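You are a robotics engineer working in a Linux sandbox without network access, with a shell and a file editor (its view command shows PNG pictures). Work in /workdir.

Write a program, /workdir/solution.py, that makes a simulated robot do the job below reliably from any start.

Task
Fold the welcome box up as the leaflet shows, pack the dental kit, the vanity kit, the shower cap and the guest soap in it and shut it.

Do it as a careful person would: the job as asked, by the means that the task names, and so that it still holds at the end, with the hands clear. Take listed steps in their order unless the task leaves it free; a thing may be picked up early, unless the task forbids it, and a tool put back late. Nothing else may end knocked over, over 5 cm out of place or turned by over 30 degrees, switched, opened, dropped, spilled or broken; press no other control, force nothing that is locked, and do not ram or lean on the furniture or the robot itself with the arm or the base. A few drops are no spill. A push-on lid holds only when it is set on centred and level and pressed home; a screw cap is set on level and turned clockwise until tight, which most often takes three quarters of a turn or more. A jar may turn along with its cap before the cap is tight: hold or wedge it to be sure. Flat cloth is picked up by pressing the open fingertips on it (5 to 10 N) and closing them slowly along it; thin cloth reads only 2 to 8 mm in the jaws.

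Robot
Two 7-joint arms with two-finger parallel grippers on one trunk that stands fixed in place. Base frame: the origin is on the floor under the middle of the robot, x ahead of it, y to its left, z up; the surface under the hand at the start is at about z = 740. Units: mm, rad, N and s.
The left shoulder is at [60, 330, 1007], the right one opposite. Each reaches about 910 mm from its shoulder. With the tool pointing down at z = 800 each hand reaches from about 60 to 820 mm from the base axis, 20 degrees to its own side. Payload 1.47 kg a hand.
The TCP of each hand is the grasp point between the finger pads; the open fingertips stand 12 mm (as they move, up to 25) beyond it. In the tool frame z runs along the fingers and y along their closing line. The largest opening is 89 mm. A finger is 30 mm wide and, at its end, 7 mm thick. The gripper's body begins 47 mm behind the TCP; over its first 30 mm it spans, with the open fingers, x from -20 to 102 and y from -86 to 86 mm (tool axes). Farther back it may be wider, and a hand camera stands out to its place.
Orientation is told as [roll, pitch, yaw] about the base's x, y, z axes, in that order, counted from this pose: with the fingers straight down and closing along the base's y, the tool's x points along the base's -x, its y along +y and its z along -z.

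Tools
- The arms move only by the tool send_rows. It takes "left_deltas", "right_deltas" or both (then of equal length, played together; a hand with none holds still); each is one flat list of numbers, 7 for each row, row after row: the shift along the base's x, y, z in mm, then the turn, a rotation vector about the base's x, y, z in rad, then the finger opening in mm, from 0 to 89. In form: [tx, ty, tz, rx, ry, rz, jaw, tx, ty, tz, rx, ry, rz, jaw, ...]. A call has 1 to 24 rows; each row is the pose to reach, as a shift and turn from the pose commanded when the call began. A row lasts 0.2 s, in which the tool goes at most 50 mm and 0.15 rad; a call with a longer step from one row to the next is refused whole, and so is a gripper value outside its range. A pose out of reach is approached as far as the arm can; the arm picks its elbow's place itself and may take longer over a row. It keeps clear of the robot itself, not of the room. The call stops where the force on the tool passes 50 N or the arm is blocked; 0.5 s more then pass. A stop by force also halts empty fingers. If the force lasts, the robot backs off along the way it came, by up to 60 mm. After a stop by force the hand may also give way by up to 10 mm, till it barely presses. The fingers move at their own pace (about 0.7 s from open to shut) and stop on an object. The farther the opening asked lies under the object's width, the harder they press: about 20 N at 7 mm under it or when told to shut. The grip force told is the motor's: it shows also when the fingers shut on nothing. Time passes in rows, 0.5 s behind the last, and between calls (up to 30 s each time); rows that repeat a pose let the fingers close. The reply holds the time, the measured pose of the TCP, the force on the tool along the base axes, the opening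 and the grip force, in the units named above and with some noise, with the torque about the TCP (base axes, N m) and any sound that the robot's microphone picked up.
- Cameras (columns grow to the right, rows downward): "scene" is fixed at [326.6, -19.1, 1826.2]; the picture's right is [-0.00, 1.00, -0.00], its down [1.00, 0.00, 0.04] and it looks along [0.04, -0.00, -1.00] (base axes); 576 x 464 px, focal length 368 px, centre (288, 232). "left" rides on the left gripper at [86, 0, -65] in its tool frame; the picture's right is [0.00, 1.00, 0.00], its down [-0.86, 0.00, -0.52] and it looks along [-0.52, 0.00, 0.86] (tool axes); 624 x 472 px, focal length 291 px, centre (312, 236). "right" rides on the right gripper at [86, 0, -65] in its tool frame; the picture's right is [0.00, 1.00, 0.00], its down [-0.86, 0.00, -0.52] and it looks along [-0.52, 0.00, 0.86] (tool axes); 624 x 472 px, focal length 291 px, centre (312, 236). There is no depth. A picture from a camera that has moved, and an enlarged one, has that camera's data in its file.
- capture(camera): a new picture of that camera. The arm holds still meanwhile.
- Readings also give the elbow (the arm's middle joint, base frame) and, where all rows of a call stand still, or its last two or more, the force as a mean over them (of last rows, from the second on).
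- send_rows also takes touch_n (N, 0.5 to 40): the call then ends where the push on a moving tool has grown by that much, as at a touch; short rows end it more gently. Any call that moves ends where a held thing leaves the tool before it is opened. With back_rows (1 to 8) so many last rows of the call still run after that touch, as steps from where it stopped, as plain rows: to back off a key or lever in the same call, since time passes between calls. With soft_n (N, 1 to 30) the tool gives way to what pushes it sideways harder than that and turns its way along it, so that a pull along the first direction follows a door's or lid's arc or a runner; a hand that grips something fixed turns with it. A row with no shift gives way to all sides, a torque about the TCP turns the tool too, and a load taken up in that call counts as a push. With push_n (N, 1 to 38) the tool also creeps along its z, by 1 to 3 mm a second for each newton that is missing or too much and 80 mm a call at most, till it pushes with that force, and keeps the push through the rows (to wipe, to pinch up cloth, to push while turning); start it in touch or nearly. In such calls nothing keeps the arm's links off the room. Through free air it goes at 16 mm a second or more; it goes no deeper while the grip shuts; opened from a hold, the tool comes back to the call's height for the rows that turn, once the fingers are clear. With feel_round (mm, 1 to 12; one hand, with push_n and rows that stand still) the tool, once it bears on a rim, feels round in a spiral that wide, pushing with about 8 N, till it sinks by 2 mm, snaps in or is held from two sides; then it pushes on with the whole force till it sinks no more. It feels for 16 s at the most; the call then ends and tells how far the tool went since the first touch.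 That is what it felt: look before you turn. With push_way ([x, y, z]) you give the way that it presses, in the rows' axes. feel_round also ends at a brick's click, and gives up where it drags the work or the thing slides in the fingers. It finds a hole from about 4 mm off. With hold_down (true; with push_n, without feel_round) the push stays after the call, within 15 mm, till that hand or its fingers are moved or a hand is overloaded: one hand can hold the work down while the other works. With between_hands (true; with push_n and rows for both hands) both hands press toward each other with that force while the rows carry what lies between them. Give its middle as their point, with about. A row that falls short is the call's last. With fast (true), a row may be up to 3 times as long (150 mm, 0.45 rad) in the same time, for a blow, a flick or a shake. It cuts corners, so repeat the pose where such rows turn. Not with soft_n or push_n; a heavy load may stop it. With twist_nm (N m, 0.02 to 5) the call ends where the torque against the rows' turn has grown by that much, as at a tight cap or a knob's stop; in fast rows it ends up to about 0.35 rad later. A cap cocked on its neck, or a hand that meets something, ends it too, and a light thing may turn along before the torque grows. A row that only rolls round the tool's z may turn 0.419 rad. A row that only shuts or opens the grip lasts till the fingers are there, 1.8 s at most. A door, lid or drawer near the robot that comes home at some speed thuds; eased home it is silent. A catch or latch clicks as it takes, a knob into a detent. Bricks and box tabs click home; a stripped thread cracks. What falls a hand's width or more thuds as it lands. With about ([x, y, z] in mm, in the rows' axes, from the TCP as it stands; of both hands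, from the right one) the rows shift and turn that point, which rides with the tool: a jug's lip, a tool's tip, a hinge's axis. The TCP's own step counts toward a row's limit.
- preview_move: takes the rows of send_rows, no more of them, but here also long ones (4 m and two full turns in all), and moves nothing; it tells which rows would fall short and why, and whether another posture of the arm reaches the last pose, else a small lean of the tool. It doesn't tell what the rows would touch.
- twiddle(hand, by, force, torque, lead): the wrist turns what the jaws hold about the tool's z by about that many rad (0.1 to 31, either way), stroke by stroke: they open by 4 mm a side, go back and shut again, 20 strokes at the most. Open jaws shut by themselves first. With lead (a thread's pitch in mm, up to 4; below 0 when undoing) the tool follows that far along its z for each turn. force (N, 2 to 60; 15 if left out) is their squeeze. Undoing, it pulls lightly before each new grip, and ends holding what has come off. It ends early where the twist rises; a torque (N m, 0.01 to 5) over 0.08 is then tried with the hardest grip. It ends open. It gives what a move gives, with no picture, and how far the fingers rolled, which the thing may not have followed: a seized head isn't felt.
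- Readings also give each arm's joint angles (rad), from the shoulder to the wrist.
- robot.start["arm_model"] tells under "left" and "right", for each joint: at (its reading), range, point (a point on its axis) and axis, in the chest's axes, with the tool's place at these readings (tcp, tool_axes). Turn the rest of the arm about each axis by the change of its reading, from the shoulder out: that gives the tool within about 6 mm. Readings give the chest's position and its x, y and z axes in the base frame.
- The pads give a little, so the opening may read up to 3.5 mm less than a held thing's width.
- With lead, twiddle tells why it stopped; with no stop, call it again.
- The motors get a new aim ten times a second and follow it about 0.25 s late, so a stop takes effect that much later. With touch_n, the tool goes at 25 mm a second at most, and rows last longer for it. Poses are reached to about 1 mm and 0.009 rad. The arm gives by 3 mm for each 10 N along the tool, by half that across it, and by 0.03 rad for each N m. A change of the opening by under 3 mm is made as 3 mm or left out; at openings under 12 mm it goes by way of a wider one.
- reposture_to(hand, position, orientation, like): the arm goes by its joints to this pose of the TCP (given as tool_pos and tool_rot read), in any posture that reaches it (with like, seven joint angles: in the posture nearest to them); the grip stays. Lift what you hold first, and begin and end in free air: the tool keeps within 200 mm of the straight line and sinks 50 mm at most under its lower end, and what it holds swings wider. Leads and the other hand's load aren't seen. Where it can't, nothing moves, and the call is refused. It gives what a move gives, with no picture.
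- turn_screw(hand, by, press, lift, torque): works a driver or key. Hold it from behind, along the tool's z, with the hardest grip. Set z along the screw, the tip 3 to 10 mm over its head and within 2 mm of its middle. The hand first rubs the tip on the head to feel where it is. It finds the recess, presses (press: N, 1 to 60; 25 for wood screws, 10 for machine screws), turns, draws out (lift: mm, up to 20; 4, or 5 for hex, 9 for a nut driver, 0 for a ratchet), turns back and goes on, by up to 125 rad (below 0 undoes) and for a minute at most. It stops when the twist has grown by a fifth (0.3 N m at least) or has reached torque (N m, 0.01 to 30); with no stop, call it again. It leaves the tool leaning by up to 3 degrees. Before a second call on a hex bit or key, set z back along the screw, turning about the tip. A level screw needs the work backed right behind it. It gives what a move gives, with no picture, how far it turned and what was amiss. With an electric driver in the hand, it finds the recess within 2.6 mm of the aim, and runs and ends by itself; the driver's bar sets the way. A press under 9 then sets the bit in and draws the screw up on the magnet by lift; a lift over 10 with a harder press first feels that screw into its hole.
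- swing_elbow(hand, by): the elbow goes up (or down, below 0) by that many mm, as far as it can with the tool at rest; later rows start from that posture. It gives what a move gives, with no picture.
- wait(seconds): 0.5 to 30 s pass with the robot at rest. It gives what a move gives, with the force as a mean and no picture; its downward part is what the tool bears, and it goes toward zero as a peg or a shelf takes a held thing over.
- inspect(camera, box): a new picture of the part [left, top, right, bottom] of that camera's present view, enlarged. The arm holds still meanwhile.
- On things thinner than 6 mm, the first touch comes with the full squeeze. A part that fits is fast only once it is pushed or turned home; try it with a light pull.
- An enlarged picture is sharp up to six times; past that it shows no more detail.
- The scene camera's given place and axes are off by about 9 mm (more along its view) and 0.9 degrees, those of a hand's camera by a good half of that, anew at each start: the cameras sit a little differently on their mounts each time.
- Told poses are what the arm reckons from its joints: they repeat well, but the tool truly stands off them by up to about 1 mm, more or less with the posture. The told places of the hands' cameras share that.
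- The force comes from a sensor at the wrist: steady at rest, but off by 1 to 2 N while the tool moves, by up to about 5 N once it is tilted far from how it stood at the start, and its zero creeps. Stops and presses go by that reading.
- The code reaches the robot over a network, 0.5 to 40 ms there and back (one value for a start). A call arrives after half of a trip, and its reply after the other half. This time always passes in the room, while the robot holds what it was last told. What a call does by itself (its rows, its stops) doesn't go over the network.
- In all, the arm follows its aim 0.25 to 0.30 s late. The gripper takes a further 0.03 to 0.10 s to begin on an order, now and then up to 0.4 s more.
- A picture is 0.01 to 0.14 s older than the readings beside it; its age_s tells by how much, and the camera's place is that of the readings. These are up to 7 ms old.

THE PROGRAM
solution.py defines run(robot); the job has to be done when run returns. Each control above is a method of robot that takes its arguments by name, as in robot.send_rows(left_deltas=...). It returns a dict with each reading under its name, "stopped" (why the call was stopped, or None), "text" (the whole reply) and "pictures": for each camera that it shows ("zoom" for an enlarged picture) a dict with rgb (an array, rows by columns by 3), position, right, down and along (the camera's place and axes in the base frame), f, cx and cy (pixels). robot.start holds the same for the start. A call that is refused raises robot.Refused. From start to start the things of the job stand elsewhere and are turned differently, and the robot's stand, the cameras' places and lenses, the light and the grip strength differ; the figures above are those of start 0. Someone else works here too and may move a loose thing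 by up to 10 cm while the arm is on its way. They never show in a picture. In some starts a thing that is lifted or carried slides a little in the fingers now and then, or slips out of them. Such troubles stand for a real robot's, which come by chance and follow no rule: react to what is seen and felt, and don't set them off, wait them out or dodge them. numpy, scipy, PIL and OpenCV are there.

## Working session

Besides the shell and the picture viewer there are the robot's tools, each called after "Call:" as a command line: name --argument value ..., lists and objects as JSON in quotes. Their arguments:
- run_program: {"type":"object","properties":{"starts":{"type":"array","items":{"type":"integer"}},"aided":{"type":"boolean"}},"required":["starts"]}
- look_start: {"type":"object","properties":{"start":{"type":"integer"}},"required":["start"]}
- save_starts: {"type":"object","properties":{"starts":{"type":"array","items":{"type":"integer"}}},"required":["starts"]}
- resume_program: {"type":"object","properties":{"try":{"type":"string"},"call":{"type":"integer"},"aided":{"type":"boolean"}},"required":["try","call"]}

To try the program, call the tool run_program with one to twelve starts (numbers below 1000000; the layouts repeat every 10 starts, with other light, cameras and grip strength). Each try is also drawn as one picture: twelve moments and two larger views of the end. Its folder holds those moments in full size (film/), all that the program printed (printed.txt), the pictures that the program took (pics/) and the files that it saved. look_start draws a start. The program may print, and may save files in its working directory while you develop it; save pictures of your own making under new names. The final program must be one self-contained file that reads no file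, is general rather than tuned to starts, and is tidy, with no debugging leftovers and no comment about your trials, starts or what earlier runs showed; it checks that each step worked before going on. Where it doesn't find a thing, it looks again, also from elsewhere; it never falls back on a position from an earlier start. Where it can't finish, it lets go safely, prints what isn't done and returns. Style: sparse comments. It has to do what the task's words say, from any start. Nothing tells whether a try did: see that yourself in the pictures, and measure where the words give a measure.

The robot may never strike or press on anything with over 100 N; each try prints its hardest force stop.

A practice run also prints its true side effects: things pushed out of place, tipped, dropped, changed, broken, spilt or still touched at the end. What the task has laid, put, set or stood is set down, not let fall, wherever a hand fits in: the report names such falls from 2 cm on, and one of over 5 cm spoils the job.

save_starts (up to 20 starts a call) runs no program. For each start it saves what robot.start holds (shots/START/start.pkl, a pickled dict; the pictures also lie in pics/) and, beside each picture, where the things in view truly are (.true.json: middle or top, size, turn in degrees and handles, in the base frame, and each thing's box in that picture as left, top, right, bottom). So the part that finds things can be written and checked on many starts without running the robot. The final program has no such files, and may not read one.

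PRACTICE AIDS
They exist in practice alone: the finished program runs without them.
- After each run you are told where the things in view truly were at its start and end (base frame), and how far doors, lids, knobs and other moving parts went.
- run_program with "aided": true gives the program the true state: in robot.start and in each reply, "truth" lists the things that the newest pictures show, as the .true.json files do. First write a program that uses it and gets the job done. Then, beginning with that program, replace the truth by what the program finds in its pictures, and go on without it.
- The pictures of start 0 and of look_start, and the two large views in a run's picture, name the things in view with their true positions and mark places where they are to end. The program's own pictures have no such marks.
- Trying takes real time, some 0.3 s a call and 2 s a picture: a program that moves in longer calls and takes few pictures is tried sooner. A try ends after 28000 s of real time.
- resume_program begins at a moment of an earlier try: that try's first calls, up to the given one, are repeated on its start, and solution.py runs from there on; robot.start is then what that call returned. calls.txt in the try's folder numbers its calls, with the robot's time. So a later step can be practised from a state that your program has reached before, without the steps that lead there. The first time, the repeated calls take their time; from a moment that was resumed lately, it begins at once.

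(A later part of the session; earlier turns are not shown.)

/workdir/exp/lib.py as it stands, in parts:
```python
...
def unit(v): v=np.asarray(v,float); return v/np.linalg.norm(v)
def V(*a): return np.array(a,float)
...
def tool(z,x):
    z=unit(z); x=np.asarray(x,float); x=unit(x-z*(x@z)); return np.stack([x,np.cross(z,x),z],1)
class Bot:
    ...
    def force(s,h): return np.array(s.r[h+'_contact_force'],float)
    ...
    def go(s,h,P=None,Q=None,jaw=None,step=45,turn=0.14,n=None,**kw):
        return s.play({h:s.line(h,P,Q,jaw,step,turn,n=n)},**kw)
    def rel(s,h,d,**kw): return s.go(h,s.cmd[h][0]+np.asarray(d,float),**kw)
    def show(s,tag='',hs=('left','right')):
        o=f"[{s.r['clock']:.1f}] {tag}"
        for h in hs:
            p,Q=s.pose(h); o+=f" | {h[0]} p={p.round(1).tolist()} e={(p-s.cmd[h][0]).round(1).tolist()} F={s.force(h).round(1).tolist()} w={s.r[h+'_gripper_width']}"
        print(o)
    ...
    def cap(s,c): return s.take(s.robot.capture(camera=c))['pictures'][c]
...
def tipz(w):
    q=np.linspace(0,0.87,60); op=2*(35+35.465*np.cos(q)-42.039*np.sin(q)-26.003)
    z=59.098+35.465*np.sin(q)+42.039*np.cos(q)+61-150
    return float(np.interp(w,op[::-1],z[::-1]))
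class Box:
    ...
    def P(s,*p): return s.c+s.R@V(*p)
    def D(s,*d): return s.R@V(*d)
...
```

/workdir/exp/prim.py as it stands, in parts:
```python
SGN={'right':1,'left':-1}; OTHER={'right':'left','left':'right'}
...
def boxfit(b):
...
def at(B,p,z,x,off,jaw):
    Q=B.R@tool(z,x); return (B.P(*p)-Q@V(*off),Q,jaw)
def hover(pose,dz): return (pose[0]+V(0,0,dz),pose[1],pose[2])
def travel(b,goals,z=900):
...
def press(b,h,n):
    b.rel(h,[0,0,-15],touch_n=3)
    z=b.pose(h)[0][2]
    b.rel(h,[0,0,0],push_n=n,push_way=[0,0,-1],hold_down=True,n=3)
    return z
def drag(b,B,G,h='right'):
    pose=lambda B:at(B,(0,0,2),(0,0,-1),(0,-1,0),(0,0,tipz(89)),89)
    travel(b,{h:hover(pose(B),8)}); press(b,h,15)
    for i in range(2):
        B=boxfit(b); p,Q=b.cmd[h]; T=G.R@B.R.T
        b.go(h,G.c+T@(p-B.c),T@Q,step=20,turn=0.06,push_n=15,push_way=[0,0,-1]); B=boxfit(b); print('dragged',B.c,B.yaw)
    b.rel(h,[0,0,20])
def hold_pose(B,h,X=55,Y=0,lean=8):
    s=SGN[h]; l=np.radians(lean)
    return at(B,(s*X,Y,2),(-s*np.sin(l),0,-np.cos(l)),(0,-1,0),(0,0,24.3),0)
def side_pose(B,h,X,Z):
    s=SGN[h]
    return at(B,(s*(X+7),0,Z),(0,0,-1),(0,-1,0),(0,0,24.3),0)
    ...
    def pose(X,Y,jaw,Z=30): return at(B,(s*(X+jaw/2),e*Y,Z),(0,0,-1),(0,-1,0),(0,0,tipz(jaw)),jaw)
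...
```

View /workdir/start0/pics/000_scene.png

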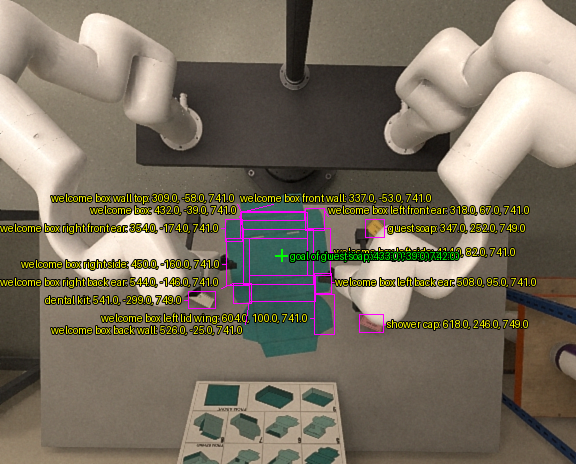

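```bash
cd /workdir && ls tmp | head -50 && ls shots/0 shots/0/pics && cat shots/0/pics/*scene*.true.json | head -150
```

```text
a.png
b.png
blank.png
blank_raw.png
leaf.png
m.png
shots/0:
pics
start.pkl

shots/0/pics:
000_left.json
000_left.png
000_left.true.json
000_right.json
000_right.png
000_right.true.json
000_scene.json
000_scene.png
000_scene.true.json
{"time_s": 0.0, "things": [{"name": "welcome box", "centre": [432.0, -39.0, 741.0], "size": [192.0, 139.0, 2.0], "yaw": -81.0, "tilt": 0, "foot_top_z": [740.0, 742.0], "box": [243, 229, 313, 284]}, {"name": "dental kit", "centre": [541.0, -299.0, 749.0], "size": [150.0, 30.0, 19.0], "yaw": 64.0, "tilt": 0, "foot_top_z": [740.0, 759.0], "box": [188, 291, 215, 308]}, {"name": "welcome box inside", "top": [433.0, -39.0, 742.0], "size": [166.0, 106.0], "yaw": -81.0}, {"name": "vanity kit", "centre": [386.0, -393.0, 749.0], "size": [84.0, 42.0, 18.0], "yaw": -180.0, "tilt": 0, "foot_top_z": [740.0, 758.0]}, {"name": "shower cap", "centre": [618.0, 246.0, 749.0], "size": [66.0, 44.0, 18.0], "yaw": 68.0, "tilt": 0, "foot_top_z": [740.0, 758.0], "box": [359, 314, 383, 332]}, {"name": "guest soap", "centre": [347.0, 252.0, 749.0], "size": [58.0, 40.0, 19.0], "yaw": 49.0, "tilt": 0, "foot_top_z": [740.0, 759.0], "box": [365, 219, 384, 237]}, {"name": "welcome box left side", "centre": [414.0, 82.0, 741.0], "moves": "turns", "axis": [0.99, 0.15, 0.0], "pivot": [417.0, 56.0, 741.0], "now": 0.0, "shut_open": [90.0, 0.0], "box": [307, 228, 330, 275]}, {"name": "welcome box left back ear", "centre": [508.0, 95.0, 741.0], "handles": [[530.0, 88.0, 741.0]], "moves": "turns", "axis": [0.15, -0.99, 0.0], "pivot": [480.0, 92.0, 741.0], "now": 0.0, "shut_open": [90.0, 0.0], "box": [314, 273, 331, 293]}, {"name": "welcome box right side",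 "centre": [450.0, -160.0, 741.0], "moves": "turns", "axis": [-0.99, -0.15, 0.0], "pivot": [446.0, -134.0, 741.0], "now": 0.0, "shut_open": [90.0, 0.0], "box": [226, 238, 249, 285]}, {"name": "welcome box right front ear", "centre": [354.0, -174.0, 741.0], "handles": [[331.0, -173.0, 741.0]], "moves": "turns", "axis": [-0.15, 0.99, 0.0], "pivot": [383.0, -170.0, 741.0], "now": -0.0, "shut_open": [90.0, 0.0], "box": [225, 219, 242, 241]}, {"name": "welcome box left front ear", "centre": [318.0, 67.0, 741.0], "handles": [[297.0, 53.0, 741.0]], "moves": "turns", "axis": [-0.15, 0.99, 0.0], "pivot": [347.0, 72.0, 741.0], "now": -0.0, "shut_open": [90.0, 0.0], "box": [305, 208, 324, 230]}, {"name": "welcome box right back ear", "centre": [544.0, -146.0, 741.0], "handles": [[564.0, -138.0, 741.0]], "moves": "turns", "axis": [0.15, -0.99, 0.0], "pivot": [516.0, -150.0, 741.0], "now": 0.0, "shut_open": [90.0, 0.0], "box": [233, 283, 251, 303]}, {"name": "welcome box left lid wing", "centre": [604.0, 100.0, 741.0], "handles": [[614.0, 119.0, 741.0]], "moves": "turns", "axis": [0.99, 0.15, 0.0], "pivot": [604.0, 80.0, 741.0], "now": 0.0, "shut_open": [90.0, 0.0], "box": [314, 294, 334, 334]}, {"name": "welcome box back wall", "centre": [526.0, -25.0, 741.0], "moves": "turns", "axis": [0.15, -0.99, 0.0], "pivot": [500.0, -29.0, 741.0], "now": -0.0, "shut_open": [90.0, 0.0], "box": [249, 275, 315, 301]}, {"name": "welcome box front wall", "centre": [337.0, -53.0, 741.0], "moves": "turns", "axis": [-0.15, 0.99, 0.0], "pivot": [363.0, -50.0, 741.0], "now": -0.0, "shut_open": [90.0, 0.0], "box": [240, 212, 307, 238]}, {"name": "welcome box wall top", "centre": [309.0, -58.0, 741.0], "moves": "turns", "axis": [-0.15, 0.99, 0.0], "pivot": [311.0, -57.0, 741.0], "now": -0.0, "shut_open":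 [90.0, 0.0], "box": [241, 211, 304, 220]}]}
```

```bash
cd /workdir && cat vis.py kin.py mont.py mk.sh; ls runs/002_start3 runs/002_start3/pics runs/003_start6/pics
```

```text
import json, numpy as np, cv2
def load(p):
    d=json.load(open(p[:-4]+'.json')); d={k:(np.array(v) if isinstance(v,list) else v) for k,v in d.items()}
    d['rgb']=cv2.imread(p)[:,:,::-1].copy(); return d
def proj(p,X):
    D=np.asarray(X,float)-p['position']; z=D@p['along']
    return np.stack([p['cx']+p['f']*(D@p['right'])/z,p['cy']+p['f']*(D@p['down'])/z],-1)
def warp(p,X):
    uv=proj(p,X).astype(np.float32)-0.5
    im=cv2.remap(p['rgb'],uv[...,0],uv[...,1],cv2.INTER_CUBIC)
    h,w=p['rgb'].shape[:2]
    ok=(uv[...,0]>1)&(uv[...,0]<w-2)&(uv[...,1]>1)&(uv[...,1]<h-2)
    return im,ok
import pickle, numpy as np
from scipy.spatial.transform import Rotation as Rot
S=pickle.load(open('/workdir/shots/0/start.pkl','rb')); M=S['arm_model']; CH=np.array([0,0,1007.])
def rot(a,t):
    K=np.array([[0,-a[2],a[1]],[a[2],0,-a[0]],[-a[1],a[0],0]]); return np.eye(3)+np.sin(t)*K+(1-np.cos(t))*K@K
def fk(h,q):
    m=M[h]; R=np.eye(3); t=np.zeros(3); P=[];A=[]
    for i in range(7):
        a=np.array(m['axis'][i]); a/=np.linalg.norm(a); p=np.array(m['point'][i])
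        P.append(R@p+t+CH); A.append(R@a)
        Ri=rot(a,q[i]-m['at'][i]); t=t+R@(p-Ri@p); R=R@Ri
    return R@np.array(m['tcp'])+t+CH, R@np.array(m['tool_axes']).T, np.array(P), np.array(A)
def ik(h,p,Q,q0=None,it=150):
    m=M[h]; rg=np.array(m['range']); q=np.array(m['at'] if q0 is None else q0,float); mid=rg.mean(1); half=(rg[:,1]-rg[:,0])/2
    for k in range(it):
        x,R,P,A=fk(h,q); e=np.r_[(p-x)/300,Rot.from_matrix(Q@R.T).as_rotvec()]
        J=np.r_[np.cross(A,x-P).T/300,A.T]
        Ji=J.T@np.linalg.inv(J@J.T+1e-4*np.eye(6)); u=(q-mid)/half
        dq=Ji@e+(np.eye(7)-Ji@J)@(-0.3*u**7)*(k<it-30)
        n=np.abs(dq).max(); q=np.clip(q+dq*min(1,0.15/max(n,1e-9)),rg[:,0]+.02,rg[:,1]-.02)
        if n<1e-4: break
    x,R,P,A=fk(h,q)
    return q,np.linalg.norm(p-x),np.linalg.norm(Rot.from_matrix(Q@R.T).as_rotvec())
import sys, glob, cv2, numpy as np
# mont.py run pattern cols [scale] [idx...]
run=glob.glob(f'/workdir/runs/{int(sys.argv[1]):03d}_*')[0]
pat=sys.argv[2]; cols=int(sys.argv[3]); sc=float(sys.argv[4]) if len(sys.argv)>4 else 1
fs=sorted(glob.glob(f'{run}/{pat}.png'))
if len(sys.argv)>5:
    idx=eval('np.arange(len(fs))['+sys.argv[5]+']'); fs=[fs[i] for i in idx]
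W,H=int(576*sc),int(464*sc)
ims=[]
for f in fs:
    im=cv2.resize(cv2.imread(f),(W,H),interpolation=cv2.INTER_AREA if sc<1 else cv2.INTER_CUBIC)
    im=(255*(im/255.)**0.7).astype(np.uint8)
    cv2.putText(im,f.split('/')[-1][:-4],(4,16),0,0.5,(0,255,255),1); ims.append(im)
while len(ims)%cols: ims.append(np.zeros((H,W,3),np.uint8))
cv2.imwrite('/workdir/tmp/m.png',np.vstack([np.hstack(ims[i:i+cols]) for i in range(0,len(ims),cols)]))
print(len(fs))
#!/bin/bash
cat /workdir/exp/lib.py "$@" > /workdir/solution.py; python3 -m py_compile /workdir/solution.py
runs/002_start3:
calls.txt
film
film.png
pics
printed.txt
solution.py

runs/002_start3/pics:
000_left.json
000_left.png
000_right.json
000_right.png
000_scene.json
000_scene.png
001_zoom.json
001_zoom.png
002_zoom.json
002_zoom.png
003_zoom.json
003_zoom.png
004_zoom.json
004_zoom.png
005_zoom.json
005_zoom.png
006_zoom.json
006_zoom.png

runs/003_start6/pics:
000_left.json
000_left.png
000_right.json
000_right.png
000_scene.json
000_scene.png
001_zoom.json
001_zoom.png
002_zoom.json
002_zoom.png
003_zoom.json
003_zoom.png
004_zoom.json
004_zoom.png
005_zoom.json
005_zoom.png
006_zoom.json
006_zoom.png
007_zoom.json
007_zoom.png
008_zoom.json
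008_zoom.png
```

View /workdir/tmp/leaf.png

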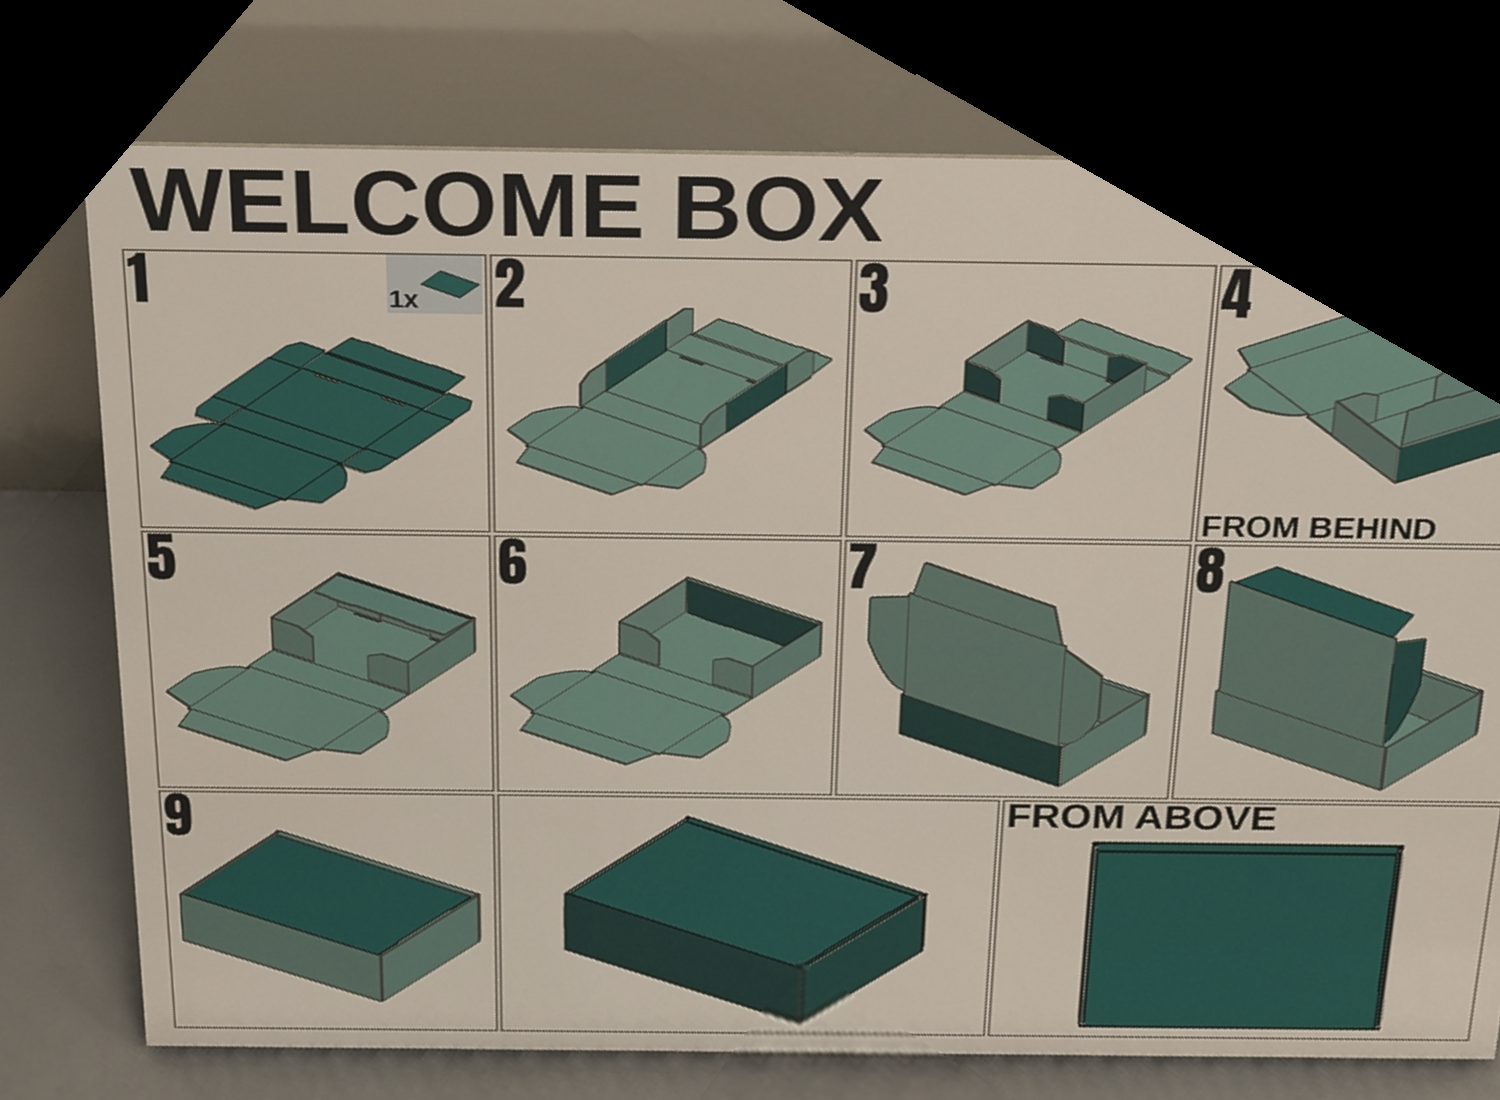

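View /workdir/tmp/blank.png

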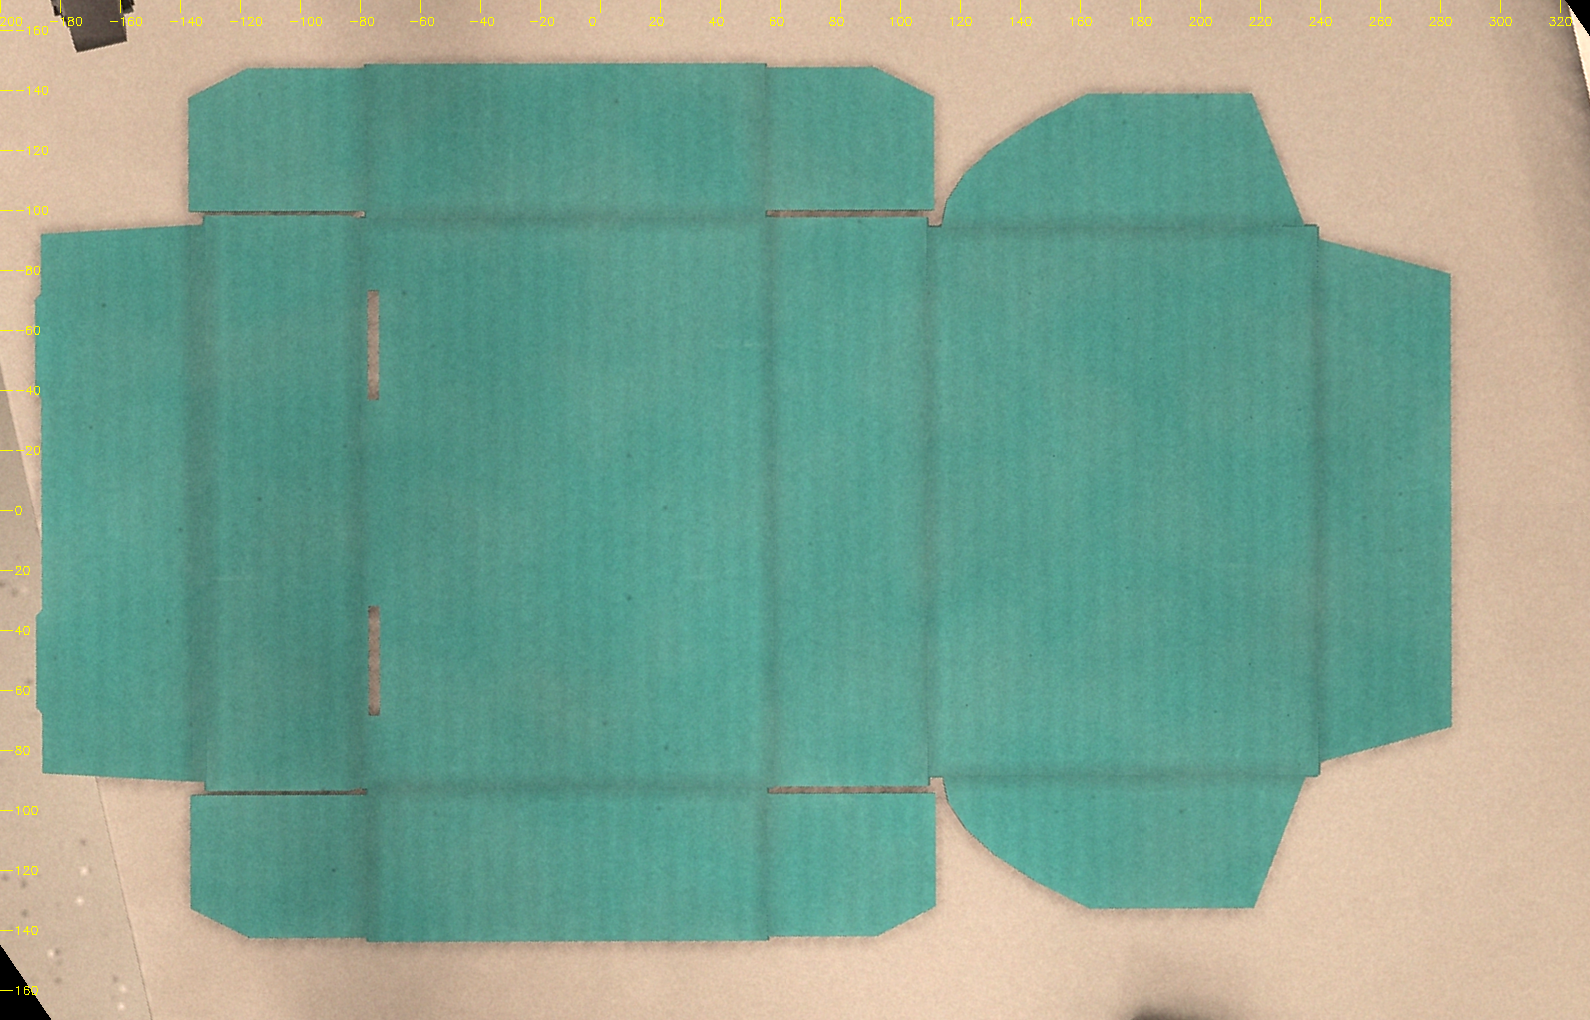

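```bash
cd /workdir && cat > exp/e5.py <<'EOF'
def run(robot):
    b=Bot(robot); h='left'; s=-1
    b.cap('scene')
    B=boxfit(b); print(B.c,B.yaw); b.show('start')
    for lean,dzz in ((0,0.3),(0,-0.7),(3,-0.3),(0,-1.5)):
        l=np.radians(lean)
        def sp(X,Z): return at(B,(s*X,0,Z),(s*np.sin(l),0,-np.cos(l)),(0,-1,0),(0,0,24.3),0)
        def sp(X,Z):
            Q=B.R@tool((s*np.sin(l),0,-np.cos(l)),(0,-1,0)); d=Q.T@B.D(-s,0,0)
            return (B.P(s*X,0,Z)-Q@V(0,7*np.sign(d[1]),24.3),Q,0)
        b.go(h,*sp(158,10)); b.go(h,*sp(158,4),n=2); f0=b.force(h); b.show('air',[h])
        b.rel(h,[0,0,-10],touch_n=2); b.show('touch',[h])
        dz=b.pose(h)[0][2]-sp(158,0)[0][2]; print('dz',dz)
        for X in (153,150,149,148,147,146,145,144,143):
            b.go(h,*sp(X,dz+dzz),n=1); f=B.R.T@(b.force(h)-f0); p=b.pose(h)[0]-sp(0,0)[0]
            print(lean,dzz,X,(B.R.T@p).round(1),f.round(1))
            if abs(f[0])>7: break
        b.go(h,*sp(158,dz+1)); print(boxfit(b).c)
EOF
./mk.sh exp/prim.py exp/e5.py
```

```text
(no output)
```

Call:
resume_program --try "013_start0" --call 25 --aided true

```text
start 0: the program ran to its end; ended at 84 s after 53 calls; force stops 0; side effects: amenity is still touched; picture: runs/014_start0/film.png
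truly, at the start (base frame, mm): welcome box middle [432.0, -39.0, 741.0], turned -81.0 degrees; dental kit middle [541.0, -299.0, 749.0], turned 64.0 degrees; welcome box inside top [433.0, -39.0, 742.0], turned -81.0 degrees; vanity kit middle [386.0, -393.0, 749.0], turned -180.0 degrees; shower cap middle [618.0, 246.0, 749.0], turned 68.0 degrees; guest soap middle [347.0, 252.0, 749.0], turned 49.0 degrees; welcome box left side middle [414.0, 82.0, 741.0], turned to 0.0 degrees (shut 90.0, open 0.0); welcome box left back ear middle [508.0, 95.0, 741.0], turned to 0.0 degrees (shut 90.0, open 0.0); welcome box right side middle [450.0, -160.0, 741.0], turned to 0.0 degrees (shut 90.0, open 0.0); welcome box right front ear middle [354.0, -174.0, 741.0], turned to -0.0 degrees (shut 90.0, open 0.0); welcome box left front ear middle [318.0, 67.0, 741.0], turned to -0.0 degrees (shut 90.0, open 0.0); welcome box right back ear middle [544.0, -146.0, 741.0], turned to 0.0 degrees (shut 90.0, open 0.0); welcome box left lid wing middle [604.0, 100.0, 741.0], turned to 0.0 degrees (shut 90.0, open 0.0); welcome box back wall middle [526.0, -25.0, 741.0], turned to -0.0 degrees (shut 90.0, open 0.0); welcome box front wall middle [337.0, -53.0, 741.0], turned to -0.0 degrees (shut 90.0, open 0.0); welcome box wall top middle [309.0, -58.0, 741.0], turned to -0.0 degrees (shut 90.0, open 0.0)
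truly, at the end (base frame, mm): welcome box middle [428.0, 2.0, 741.0], turned -89.0 degrees; dental kit middle [541.0, -299.0, 749.0], turned 64.0 degrees; welcome box inside top [429.0, 2.0, 742.0], turned -89.0 degrees; vanity kit middle [386.0, -393.0, 749.0], turned -180.0 degrees; shower cap middle [618.0, 246.0, 749.0], turned 68.0 degrees; guest soap middle [347.0, 252.0, 749.0], turned 49.0 degrees; welcome box right side middle [430.0, -98.0, 767.0], turned to 82.3 degrees (shut 90.0, open 0.0); welcome box left side middle [425.0, 124.0, 741.0], turned to -0.0 degrees (shut 90.0, open 0.0); welcome box right back ear middle [525.0, -96.0, 766.0], turned to -0.9 degrees (shut 90.0, open 0.0); welcome box right front ear middle [334.0, -100.0, 766.0], turned to -0.9 degrees (shut 90.0, open 0.0); welcome box left front ear middle [328.0, 121.0, 741.0], turned to 0.0 degrees (shut 90.0, open 0.0); welcome box left back ear middle [520.0, 126.0, 741.0], turned to 0.1 degrees (shut 90.0, open 0.0); welcome box front wall middle [332.0, 0.0, 741.0], turned to 0.0 degrees (shut 90.0, open 0.0); welcome box back wall middle [524.0, 4.0, 741.0], turned to 0.0 degrees (shut 90.0, open 0.0); welcome box wall top middle [304.0, -1.0, 741.0], turned to -0.0 degrees (shut 90.0, open 0.0); welcome box inner wall middle [276.0, -2.0, 741.0], turned to -0.0 degrees (shut 90.0, open 0.0)
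truly, parts that move: welcome box left side turns from 90 (shut) to 0 (open) degrees: 0 at the start, 0 to 0.1 on the way, -0 at the end; welcome box left back ear turns from 90 (shut) to 0 (open) degrees: 0 at the start, 0 to 0.1 on the way, 0.1 at the end; welcome box right side turns from 90 (shut) to 0 (open) degrees: 0 at the start, 0 to 139.6 on the way, 82.3 at the end; welcome box right front ear turns from 90 (shut) to 0 (open) degrees: -0 at the start, -4.2 to 0.3 on the way, -0.9 at the end; welcome box left front ear turns from 90 (shut) to 0 (open) degrees: -0 at the start, -0 to -0 on the way, 0 at the end; welcome box right back ear turns from 90 (shut) to 0 (open) degrees: 0 at the start, -4.2 to 0 on the way, -0.9 at the end; welcome box left lid wing turns from 90 (shut) to 0 (open) degrees: 0 at the start, 0 to 0 on the way, 0 at the end; welcome box back wall turns from 90 (shut) to 0 (open) degrees: -0 at the start, -0 to -0 on the way, 0 at the end
   0.     0.5] [ 0.3 -0.5  0. ]
0 0.3 149 [-149.2   -0.3    0.8] [ 0.2 -0.3 -0.2]
0 0.3 148 [-147.5    0.4    0.4] [-0.2 -0.4  0.1]
0 0.3 147 [-146.5    0.2    1.6] [-1.3 -0.4  1.6]
0 0.3 146 [-146.     0.2    1.8] [-1.9 -0.2  2.7]
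0 0.3 145 [-145.5    0.3    1.7] [-2.  -0.2  2.5]
0 0.3 144 [-144.3    0.5    1.8] [-2.1 -0.8  4.4]
0 0.3 143 [-143.1    0.7    2.2] [-1.7 -0.1  2.7]
[427.2   1.2 740. ]
[55.0] air | l p=[422.9, 165.9, 767.9] e=[-0.4, -0.3, -0.4] F=[0.2, -0.1, -0.2] w=0.0
[56.1] touch | l p=[423.3, 165.7, 764.5] e=[0.0, 0.0, 0.0] F=[0.3, 0.3, -0.2] w=0.0
dz 0.20000000000004547
0 -0.7 153 [-153.8   -0.3    0.2] [-2.  -0.7  2.9]
0 -0.7 150 [-1.505e+02 -5.000e-01  1.000e-01] [-1.9 -0.7  2.8]
0 -0.7 149 [-1.494e+02 -1.000e-01  2.000e-01] [-1.1 -0.6  2.7]
0 -0.7 148 [-148.1   -0.     0.3] [-1.7  0.   2.5]
0 -0.7 147 [-1.471e+02 -1.000e-01  3.000e-01] [-1.7 -0.1  3. ]
0 -0.7 146 [-1.466e+02 -1.000e-01  5.000e-01] [-2.3 -0.2  3.4]
0 -0.7 145 [-1.458e+02 -1.000e-01  1.400e+00] [-2.7 -0.9  5.5]
0 -0.7 144 [-144.8    0.2    1.9] [-3.3 -0.3  5.8]
0 -0.7 143 [-144.5    0.2    1.7] [-3.1 -0.6  5.7]
[427.4   1.8 740. ]
[65.3] air | l p=[423.3, 164.9, 768.8] e=[-0.0, 0.0, 0.2] F=[0.2, 0.1, -0.2] w=0.0
[66.4] touch | l p=[422.5, 164.6, 764.7] e=[0.0, 0.0, 0.0] F=[-0.1, -0.3, 0.3] w=0.0
dz 0.06695061176333184
3 -0.3 153 [-1.539e+02  1.000e+00 -1.000e-01] [-1.4 -1.2  2.6]
3 -0.3 150 [-150.9    0.6    0.2] [-1.6 -0.2  2.1]
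3 -0.3 149 [-150.     0.5   -0. ] [-1.3 -0.4  2.2]
3 -0.3 148 [-1.49e+02  6.00e-01 -1.00e-01] [-1.7 -0.4  2.2]
3 -0.3 147 [-147.8    0.3   -0. ] [-1.9 -1.6  2.6]
3 -0.3 146 [-146.7    0.9    0.8] [-2.1 -0.6  3.5]
3 -0.3 145 [-146.3    0.8    1. ] [-2.8 -0.8  4.3]
3 -0.3 144 [-145.     1.4    1.5] [-3.3 -0.7  5.4]
3 -0.3 143 [-144.1    1.5    1.5] [-2.6  0.3  4.4]
[427.6   1.8 740. ]
[75.8] air | l p=[423.7, 166.7, 768.1] e=[0.4, 0.5, -0.2] F=[0.2, 0.1, 0.0] w=0.0
[76.9] touch | l p=[423.9, 166.9, 764.6] e=[0.0, 0.0, 0.0] F=[0.1, 0.0, 0.1] w=0.0
dz 0.3000000000000682
0 -1.5 153 [-154.1    0.9    0.2] [-3.1 -0.6  4.8]
0 -1.5 150 [-1.507e+02  9.000e-01  1.000e-01] [-3.4 -0.4  5. ]
0 -1.5 149 [-149.4    0.6    0.2] [-2.9  0.2  4.4]
0 -1.5 148 [-149.     0.7    0.2] [-2.8 -0.8  5. ]
0 -1.5 147 [-147.6    0.7    0.3] [-3.8 -0.9  5.1]
0 -1.5 146 [-146.4    0.7    0.9] [-3.7  0.2  6. ]
0 -1.5 145 [-145.3    0.8    1.6] [-3.2  0.6  4.5]
0 -1.5 144 [-145.2    0.8    1.4] [-4.2 -0.4  6.3]
0 -1.5 143 [-143.9    0.9    1.5] [-4.5 -0.   6.8]
[428.   2. 740.]
```

```bash
cd /workdir && head -8 runs/014_start0/printed.txt; cat > exp/e5.py <<'EOF'
def run(robot):
    b=Bot(robot); h='left'; s=-1
    b.cap('scene')
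    B=boxfit(b); print(B.c,B.yaw); b.show('start')
    np.set_printoptions(suppress=True)
    for name,xdir,lean,jaw,off in (('open',(0,-1,0),-2.5,70,None),('openlean',(0,-1,0),-6,40,None),('corner',(-1,-1,0),0,0,15.5),('narrow',(-1,0,0),0,0,15),('flip',(0,1,0),0,0,7),('lean10',(0,1,0),10,0,7)):
        l=np.radians(lean)
        Q=B.R@tool((-s*np.sin(l)*-1,0,-np.cos(l)),xdir); d=Q.T@B.D(-s,0,0); d[2]=0; d=unit(d)
        o=d*off if off else -d*jaw/2
        def sp(X,Z): return (B.P(s*X,0,Z)-Q@(o+V(0,0,tipz(jaw))),Q,jaw)
        b.rel(h,[0,0,30]); b.go(h,*sp(158,30)); b.go(h,*sp(156,4),n=3); f0=b.force(h)
        b.rel(h,[0,0,-10],touch_n=2)
        dz=b.pose(h)[0][2]-sp(158,0)[0][2]; print(name,'dz',dz,boxfit(b).c)
        for X in (152,150,149,148,147,146,145,144,143):
            b.go(h,*sp(X,dz-0.2),n=1); f=B.R.T@(b.force(h)-f0); p=b.pose(h)[0]-sp(0,0)[0]
            print(X,(B.R.T@p).round(1),f.round(1))
            if abs(f[0])>7 or (B.R.T@p)[2]>dz+1.4: break
        b.go(h,*sp(158,dz+1))
EOF
./mk.sh exp/prim.py exp/e5.py
```

```text
[426.8   1.2 740. ] -88.7917516410476
[42.1] start | l p=[421.2, 164.2, 764.2] e=[0.0, 0.0, 0.0] F=[-2.5, 4.3, 8.2] w=0.0 | r p=[427.2, -56.5, 765.6] e=[0.0, 0.0, 0.0] F=[-6.6, -4.3, 22.8] w=0.0
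[44.6] air | l p=[423.3, 165.7, 765.2] e=[-0.0, -0.5, -3.1] F=[0.4, 0.1, 0.1] w=0.0
[45.6] touch | l p=[423.1, 165.7, 764.7] e=[0.0, 0.0, 0.0] F=[0.3, 0.1, -0.2] w=0.0
dz 0.40000000000009095
0 0.3 153 [-152.5   -0.5    0.2] [-0.1  0.  -0.6]
0 0.3 150 [-150.2    0.     0.5] [ 0.3 -0.5  0. ]
0 0.3 149 [-149.2   -0.3    0.8] [ 0.2 -0.3 -0.2]
```

Call:
resume_program --try "013_start0" --call 25 --aided true

```text
start 0: the program crashed; ended at 84 s after 48 calls; force stops 0; side effects: amenity is still touched; picture: runs/015_start0/film.png
truly, at the start (base frame, mm): welcome box middle [432.0, -39.0, 741.0], turned -81.0 degrees; dental kit middle [541.0, -299.0, 749.0], turned 64.0 degrees; welcome box inside top [433.0, -39.0, 742.0], turned -81.0 degrees; vanity kit middle [386.0, -393.0, 749.0], turned -180.0 degrees; shower cap middle [618.0, 246.0, 749.0], turned 68.0 degrees; guest soap middle [347.0, 252.0, 749.0], turned 49.0 degrees; welcome box left side middle [414.0, 82.0, 741.0], turned to 0.0 degrees (shut 90.0, open 0.0); welcome box left back ear middle [508.0, 95.0, 741.0], turned to 0.0 degrees (shut 90.0, open 0.0); welcome box right side middle [450.0, -160.0, 741.0], turned to 0.0 degrees (shut 90.0, open 0.0); welcome box right front ear middle [354.0, -174.0, 741.0], turned to -0.0 degrees (shut 90.0, open 0.0); welcome box left front ear middle [318.0, 67.0, 741.0], turned to -0.0 degrees (shut 90.0, open 0.0); welcome box right back ear middle [544.0, -146.0, 741.0], turned to 0.0 degrees (shut 90.0, open 0.0); welcome box left lid wing middle [604.0, 100.0, 741.0], turned to 0.0 degrees (shut 90.0, open 0.0); welcome box back wall middle [526.0, -25.0, 741.0], turned to -0.0 degrees (shut 90.0, open 0.0); welcome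 box front wall middle [337.0, -53.0, 741.0], turned to -0.0 degrees (shut 90.0, open 0.0); welcome box wall top middle [309.0, -58.0, 741.0], turned to -0.0 degrees (shut 90.0, open 0.0)
truly, at the end (base frame, mm): welcome box middle [428.0, 2.0, 741.0], turned -89.0 degrees; dental kit middle [541.0, -299.0, 749.0], turned 64.0 degrees; welcome box inside top [429.0, 2.0, 742.0], turned -89.0 degrees; vanity kit middle [386.0, -393.0, 749.0], turned -180.0 degrees; shower cap middle [618.0, 246.0, 749.0], turned 68.0 degrees; guest soap middle [347.0, 252.0, 749.0], turned 49.0 degrees; welcome box right side middle [430.0, -97.0, 767.0], turned to 82.3 degrees (shut 90.0, open 0.0); welcome box left side middle [425.0, 124.0, 741.0], turned to -0.0 degrees (shut 90.0, open 0.0); welcome box right back ear middle [525.0, -95.0, 766.0], turned to -0.9 degrees (shut 90.0, open 0.0); welcome box right front ear middle [334.0, -100.0, 766.0], turned to -0.9 degrees (shut 90.0, open 0.0); welcome box left front ear middle [329.0, 121.0, 741.0], turned to 0.0 degrees (shut 90.0, open 0.0); welcome box left back ear middle [520.0, 126.0, 741.0], turned to 0.1 degrees (shut 90.0, open 0.0); welcome box front wall middle [332.0, 0.0, 741.0], turned to 0.0 degrees (shut 90.0, open 0.0); welcome box back wall middle [524.0, 4.0, 741.0], turned to 0.0 degrees (shut 90.0, open 0.0); welcome box wall top middle [304.0, -1.0, 741.0], turned to -0.0 degrees (shut 90.0, open 0.0); welcome box inner wall middle [276.0, -2.0, 741.0], turned to -0.0 degrees (shut 90.0, open 0.0)
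truly, parts that move: welcome box left side turns from 90 (shut) to 0 (open) degrees: 0 at the start, 0 to 0.1 on the way, -0 at the end; welcome box left back ear turns from 90 (shut) to 0 (open) degrees: 0 at the start, 0 to 0.1 on the way, 0.1 at the end; welcome box right side turns from 90 (shut) to 0 (open) degrees: 0 at the start, 0 to 82.3 on the way, 82.3 at the end; welcome box right front ear turns from 90 (shut) to 0 (open) degrees: -0 at the start, -0.9 to -0 on the way, -0.9 at the end; welcome box left front ear turns from 90 (shut) to 0 (open) degrees: -0 at the start, -0 to -0 on the way, 0 at the end; welcome box right back ear turns from 90 (shut) to 0 (open) degrees: 0 at the start, -0.9 to 0 on the way, -0.9 at the end; welcome box left lid wing turns from 90 (shut) to 0 (open) degrees: 0 at the start, 0 to 0 on the way, 0 at the end; welcome box back wall turns from 90 (shut) to 0 (open) degrees: -0 at the start, -0 to -0 on the way, 0 at the end
740. ] -88.7917516410476
[42.1] start | l p=[421.2, 164.2, 764.2] e=[0.0, 0.0, 0.0] F=[-2.5, 4.3, 8.2] w=0.0 | r p=[427.2, -56.5, 765.6] e=[0.0, 0.0, 0.0] F=[-6.6, -4.3, 22.8] w=0.0
open dz 0.42842239709352725 [427.    1.2 740. ]
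152 [-152.     0.9    0.4] [-0.4 -0.4  1.4]
150 [-150.6    0.4    0.6] [-0.3 -0.5 -0.4]
149 [-149.3    0.9    0.4] [-0.6  0.2  0.9]
148 [-148.1    0.1    0.7] [-0.2  0.2  0.2]
147 [-147.3    1.     0.4] [-0.6 -0.4  2.1]
146 [-146.9    1.     0.4] [-1.7  0.2  2.9]
145 [-146.2    0.9    0.6] [-1.7  0.   3.3]
144 [-145.1    0.9    1.3] [-2.8  0.3  3.8]
143 [-143.5    1.     1.7] [-2.1 -0.3  2.8]
openlean dz 0.7549728634838857 [427.4   1.8 740. ]
152 [-151.7    1.5    1. ] [-0.1  0.7  2.4]
150 [-150.1    1.4    0.8] [-0.8  0.5  2.9]
149 [-149.3    1.1    0.8] [-0.6  0.5  3. ]
148 [-148.3    0.9    0.8] [-0.8  0.8  3.1]
147 [-147.8    0.9    0.8] [-1.5  0.6  3.4]
146 [-146.8    1.     1.3] [-2.3  0.4  5.4]
145 [-145.9    0.9    1.9] [-2.4 -0.1  5.2]
144 [-145.4    1.     1.8] [-3.  -0.9  7.5]
143 [-144.1    1.4    2.1] [-3.4 -0.   6.3]
corner dz 0.24380399536391906 [427.6   1.8 740. ]
152 [-152.9   -0.1    0.1] [-1.1 -0.2  0.6]
150 [-150.7   -0.3    0.1] [ 0.1 -0.   0. ]
149 [-149.7   -0.3    0.1] [-1.4 -0.4  2.3]
148 [-148.6   -0.5    0.1] [-1.2 -1.6  3.3]
147 [-147.7   -0.1    0.5] [-1.  -0.8  1.2]
146 [-147.    -0.1    0.8] [-2.2 -0.8  3.7]
145 [-145.9    0.2    1.5] [-3.  -1.   4.8]
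144 [-145.9    0.2    1.4] [-3.2 -1.   5. ]
143 [-145.1    0.3    1.5] [-3.8 -1.3  6.3]
narrow dz 0.14380399536389632 [428.   2. 740.]
Traceback (most recent call last):
  File "solution.py", line 180, in run
    b.go(h,*sp(X,dz-0.2),n=1); f=B.R.T@(b.force(h)-f0); p=b.pose(h)[0]-sp(0,0)[0]
    ~~~~^^^^^^^^^^^^^^^^^^^^^
  File "solution.py", line 48, in go
    return s.play({h:s.line(h,P,Q,jaw,step,turn,n=n)},**kw)
           ~~~~~~^^^^^^^^^^^^^^^^^^^^^^^^^^^^^^^^^^^^^^^^^^
  File "solution.py", line 36, in play
    r=s.take(s.robot.send_rows(**a,**kw))
             ~~~~~~~~~~~~~~~~~^^^^^^^^^^
Refused: row 1 steps farther than a row can; nothing moved
```

```bash
cd /workdir && cat runs/015_start0/printed.txt
```

```text
[426.8   1.2 740. ] -88.7917516410476
[42.1] start | l p=[421.2, 164.2, 764.2] e=[0.0, 0.0, 0.0] F=[-2.5, 4.3, 8.2] w=0.0 | r p=[427.2, -56.5, 765.6] e=[0.0, 0.0, 0.0] F=[-6.6, -4.3, 22.8] w=0.0
open dz 0.42842239709352725 [427.    1.2 740. ]
152 [-152.     0.9    0.4] [-0.4 -0.4  1.4]
150 [-150.6    0.4    0.6] [-0.3 -0.5 -0.4]
149 [-149.3    0.9    0.4] [-0.6  0.2  0.9]
148 [-148.1    0.1    0.7] [-0.2  0.2  0.2]
147 [-147.3    1.     0.4] [-0.6 -0.4  2.1]
146 [-146.9    1.     0.4] [-1.7  0.2  2.9]
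145 [-146.2    0.9    0.6] [-1.7  0.   3.3]
144 [-145.1    0.9    1.3] [-2.8  0.3  3.8]
143 [-143.5    1.     1.7] [-2.1 -0.3  2.8]
openlean dz 0.7549728634838857 [427.4   1.8 740. ]
152 [-151.7    1.5    1. ] [-0.1  0.7  2.4]
150 [-150.1    1.4    0.8] [-0.8  0.5  2.9]
149 [-149.3    1.1    0.8] [-0.6  0.5  3. ]
148 [-148.3    0.9    0.8] [-0.8  0.8  3.1]
147 [-147.8    0.9    0.8] [-1.5  0.6  3.4]
146 [-146.8    1.     1.3] [-2.3  0.4  5.4]
145 [-145.9    0.9    1.9] [-2.4 -0.1  5.2]
144 [-145.4    1.     1.8] [-3.  -0.9  7.5]
143 [-144.1    1.4    2.1] [-3.4 -0.   6.3]
corner dz 0.24380399536391906 [427.6   1.8 740. ]
152 [-152.9   -0.1    0.1] [-1.1 -0.2  0.6]
150 [-150.7   -0.3    0.1] [ 0.1 -0.   0. ]
149 [-149.7   -0.3    0.1] [-1.4 -0.4  2.3]
148 [-148.6   -0.5    0.1] [-1.2 -1.6  3.3]
147 [-147.7   -0.1    0.5] [-1.  -0.8  1.2]
146 [-147.    -0.1    0.8] [-2.2 -0.8  3.7]
145 [-145.9    0.2    1.5] [-3.  -1.   4.8]
144 [-145.9    0.2    1.4] [-3.2 -1.   5. ]
143 [-145.1    0.3    1.5] [-3.8 -1.3  6.3]
narrow dz 0.14380399536389632 [428.   2. 740.]
Traceback (most recent call last):
  File "solution.py", line 180, in run
    b.go(h,*sp(X,dz-0.2),n=1); f=B.R.T@(b.force(h)-f0); p=b.pose(h)[0]-sp(0,0)[0]
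    ~~~~^^^^^^^^^^^^^^^^^^^^^
  File "solution.py", line 48, in go
    return s.play({h:s.line(h,P,Q,jaw,step,turn,n=n)},**kw)
           ~~~~~~^^^^^^^^^^^^^^^^^^^^^^^^^^^^^^^^^^^^^^^^^^
  File "solution.py", line 36, in play
    r=s.take(s.robot.send_rows(**a,**kw))
             ~~~~~~~~~~~~~~~~~^^^^^^^^^^
Refused: row 1 steps farther than a row can; nothing moved
```

```bash
cd /workdir && cat > exp/e5.py <<'EOF'
def probe(b,B,h,p,d,tag):
    d=V(*d); Q=B.R@tool((0,0,-1),(0,-1,0)); o=Q.T@B.D(*d); o=o*(7 if abs(d[0])>0.5 else 15)
    def sp(u,Z): return (B.P(*(V(*p)+d*u+V(0,0,Z)))-Q@(o+V(0,0,24.3)),Q,0)
    travel(b,{h:sp(-8,12)},z=800); b.go(h,*sp(-8,4),n=2); f0=b.force(h)
    b.rel(h,[0,0,-10],touch_n=2)
    dz=b.pose(h)[0][2]-sp(0,0)[0][2]; print(tag,'dz',round(dz,1))
    for u in (-2,0,1,2,3,4,5):
        b.go(h,*sp(u,dz-0.2),n=1); f=B.R.T@(b.force(h)-f0); q=B.R.T@(b.pose(h)[0]-sp(0,0)[0])
        print(u,round(q@d,1),round(q[2],1),f.round(1))
        if -f@d>7 or q[2]>dz+1.4: break
    b.go(h,*sp(-8,dz+1))
def run(robot):
    np.set_printoptions(suppress=True)
    b=Bot(robot); B=boxfit(b)
    b.go('left',[400,300,950])
    drag(b,B,Box((440,0),-90)); B=boxfit(b); print(B.c,B.yaw)
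    for h in ('left','right'):
        o=OTHER[h]; s=SGN[h]
        travel(b,{o:hover(hold_pose(B,o),8),h:hover(side_pose(B,h,158,0),8)},z=860)
        press(b,o,22); B=boxfit(b); print(B.c,B.yaw)
        probe(b,B,h,(s*148,0,0),(-s,0,0),h+' side')
        probe(b,B,h,(s*148,40,0),(-s,0,0),h+' side 40')
        probe(b,B,h,(s*137,200,0),(-s,0,0),h+' wing')
        b.rel(o,[0,0,30])
EOF
./mk.sh exp/prim.py exp/e5.py
```

```text
(no output)
```

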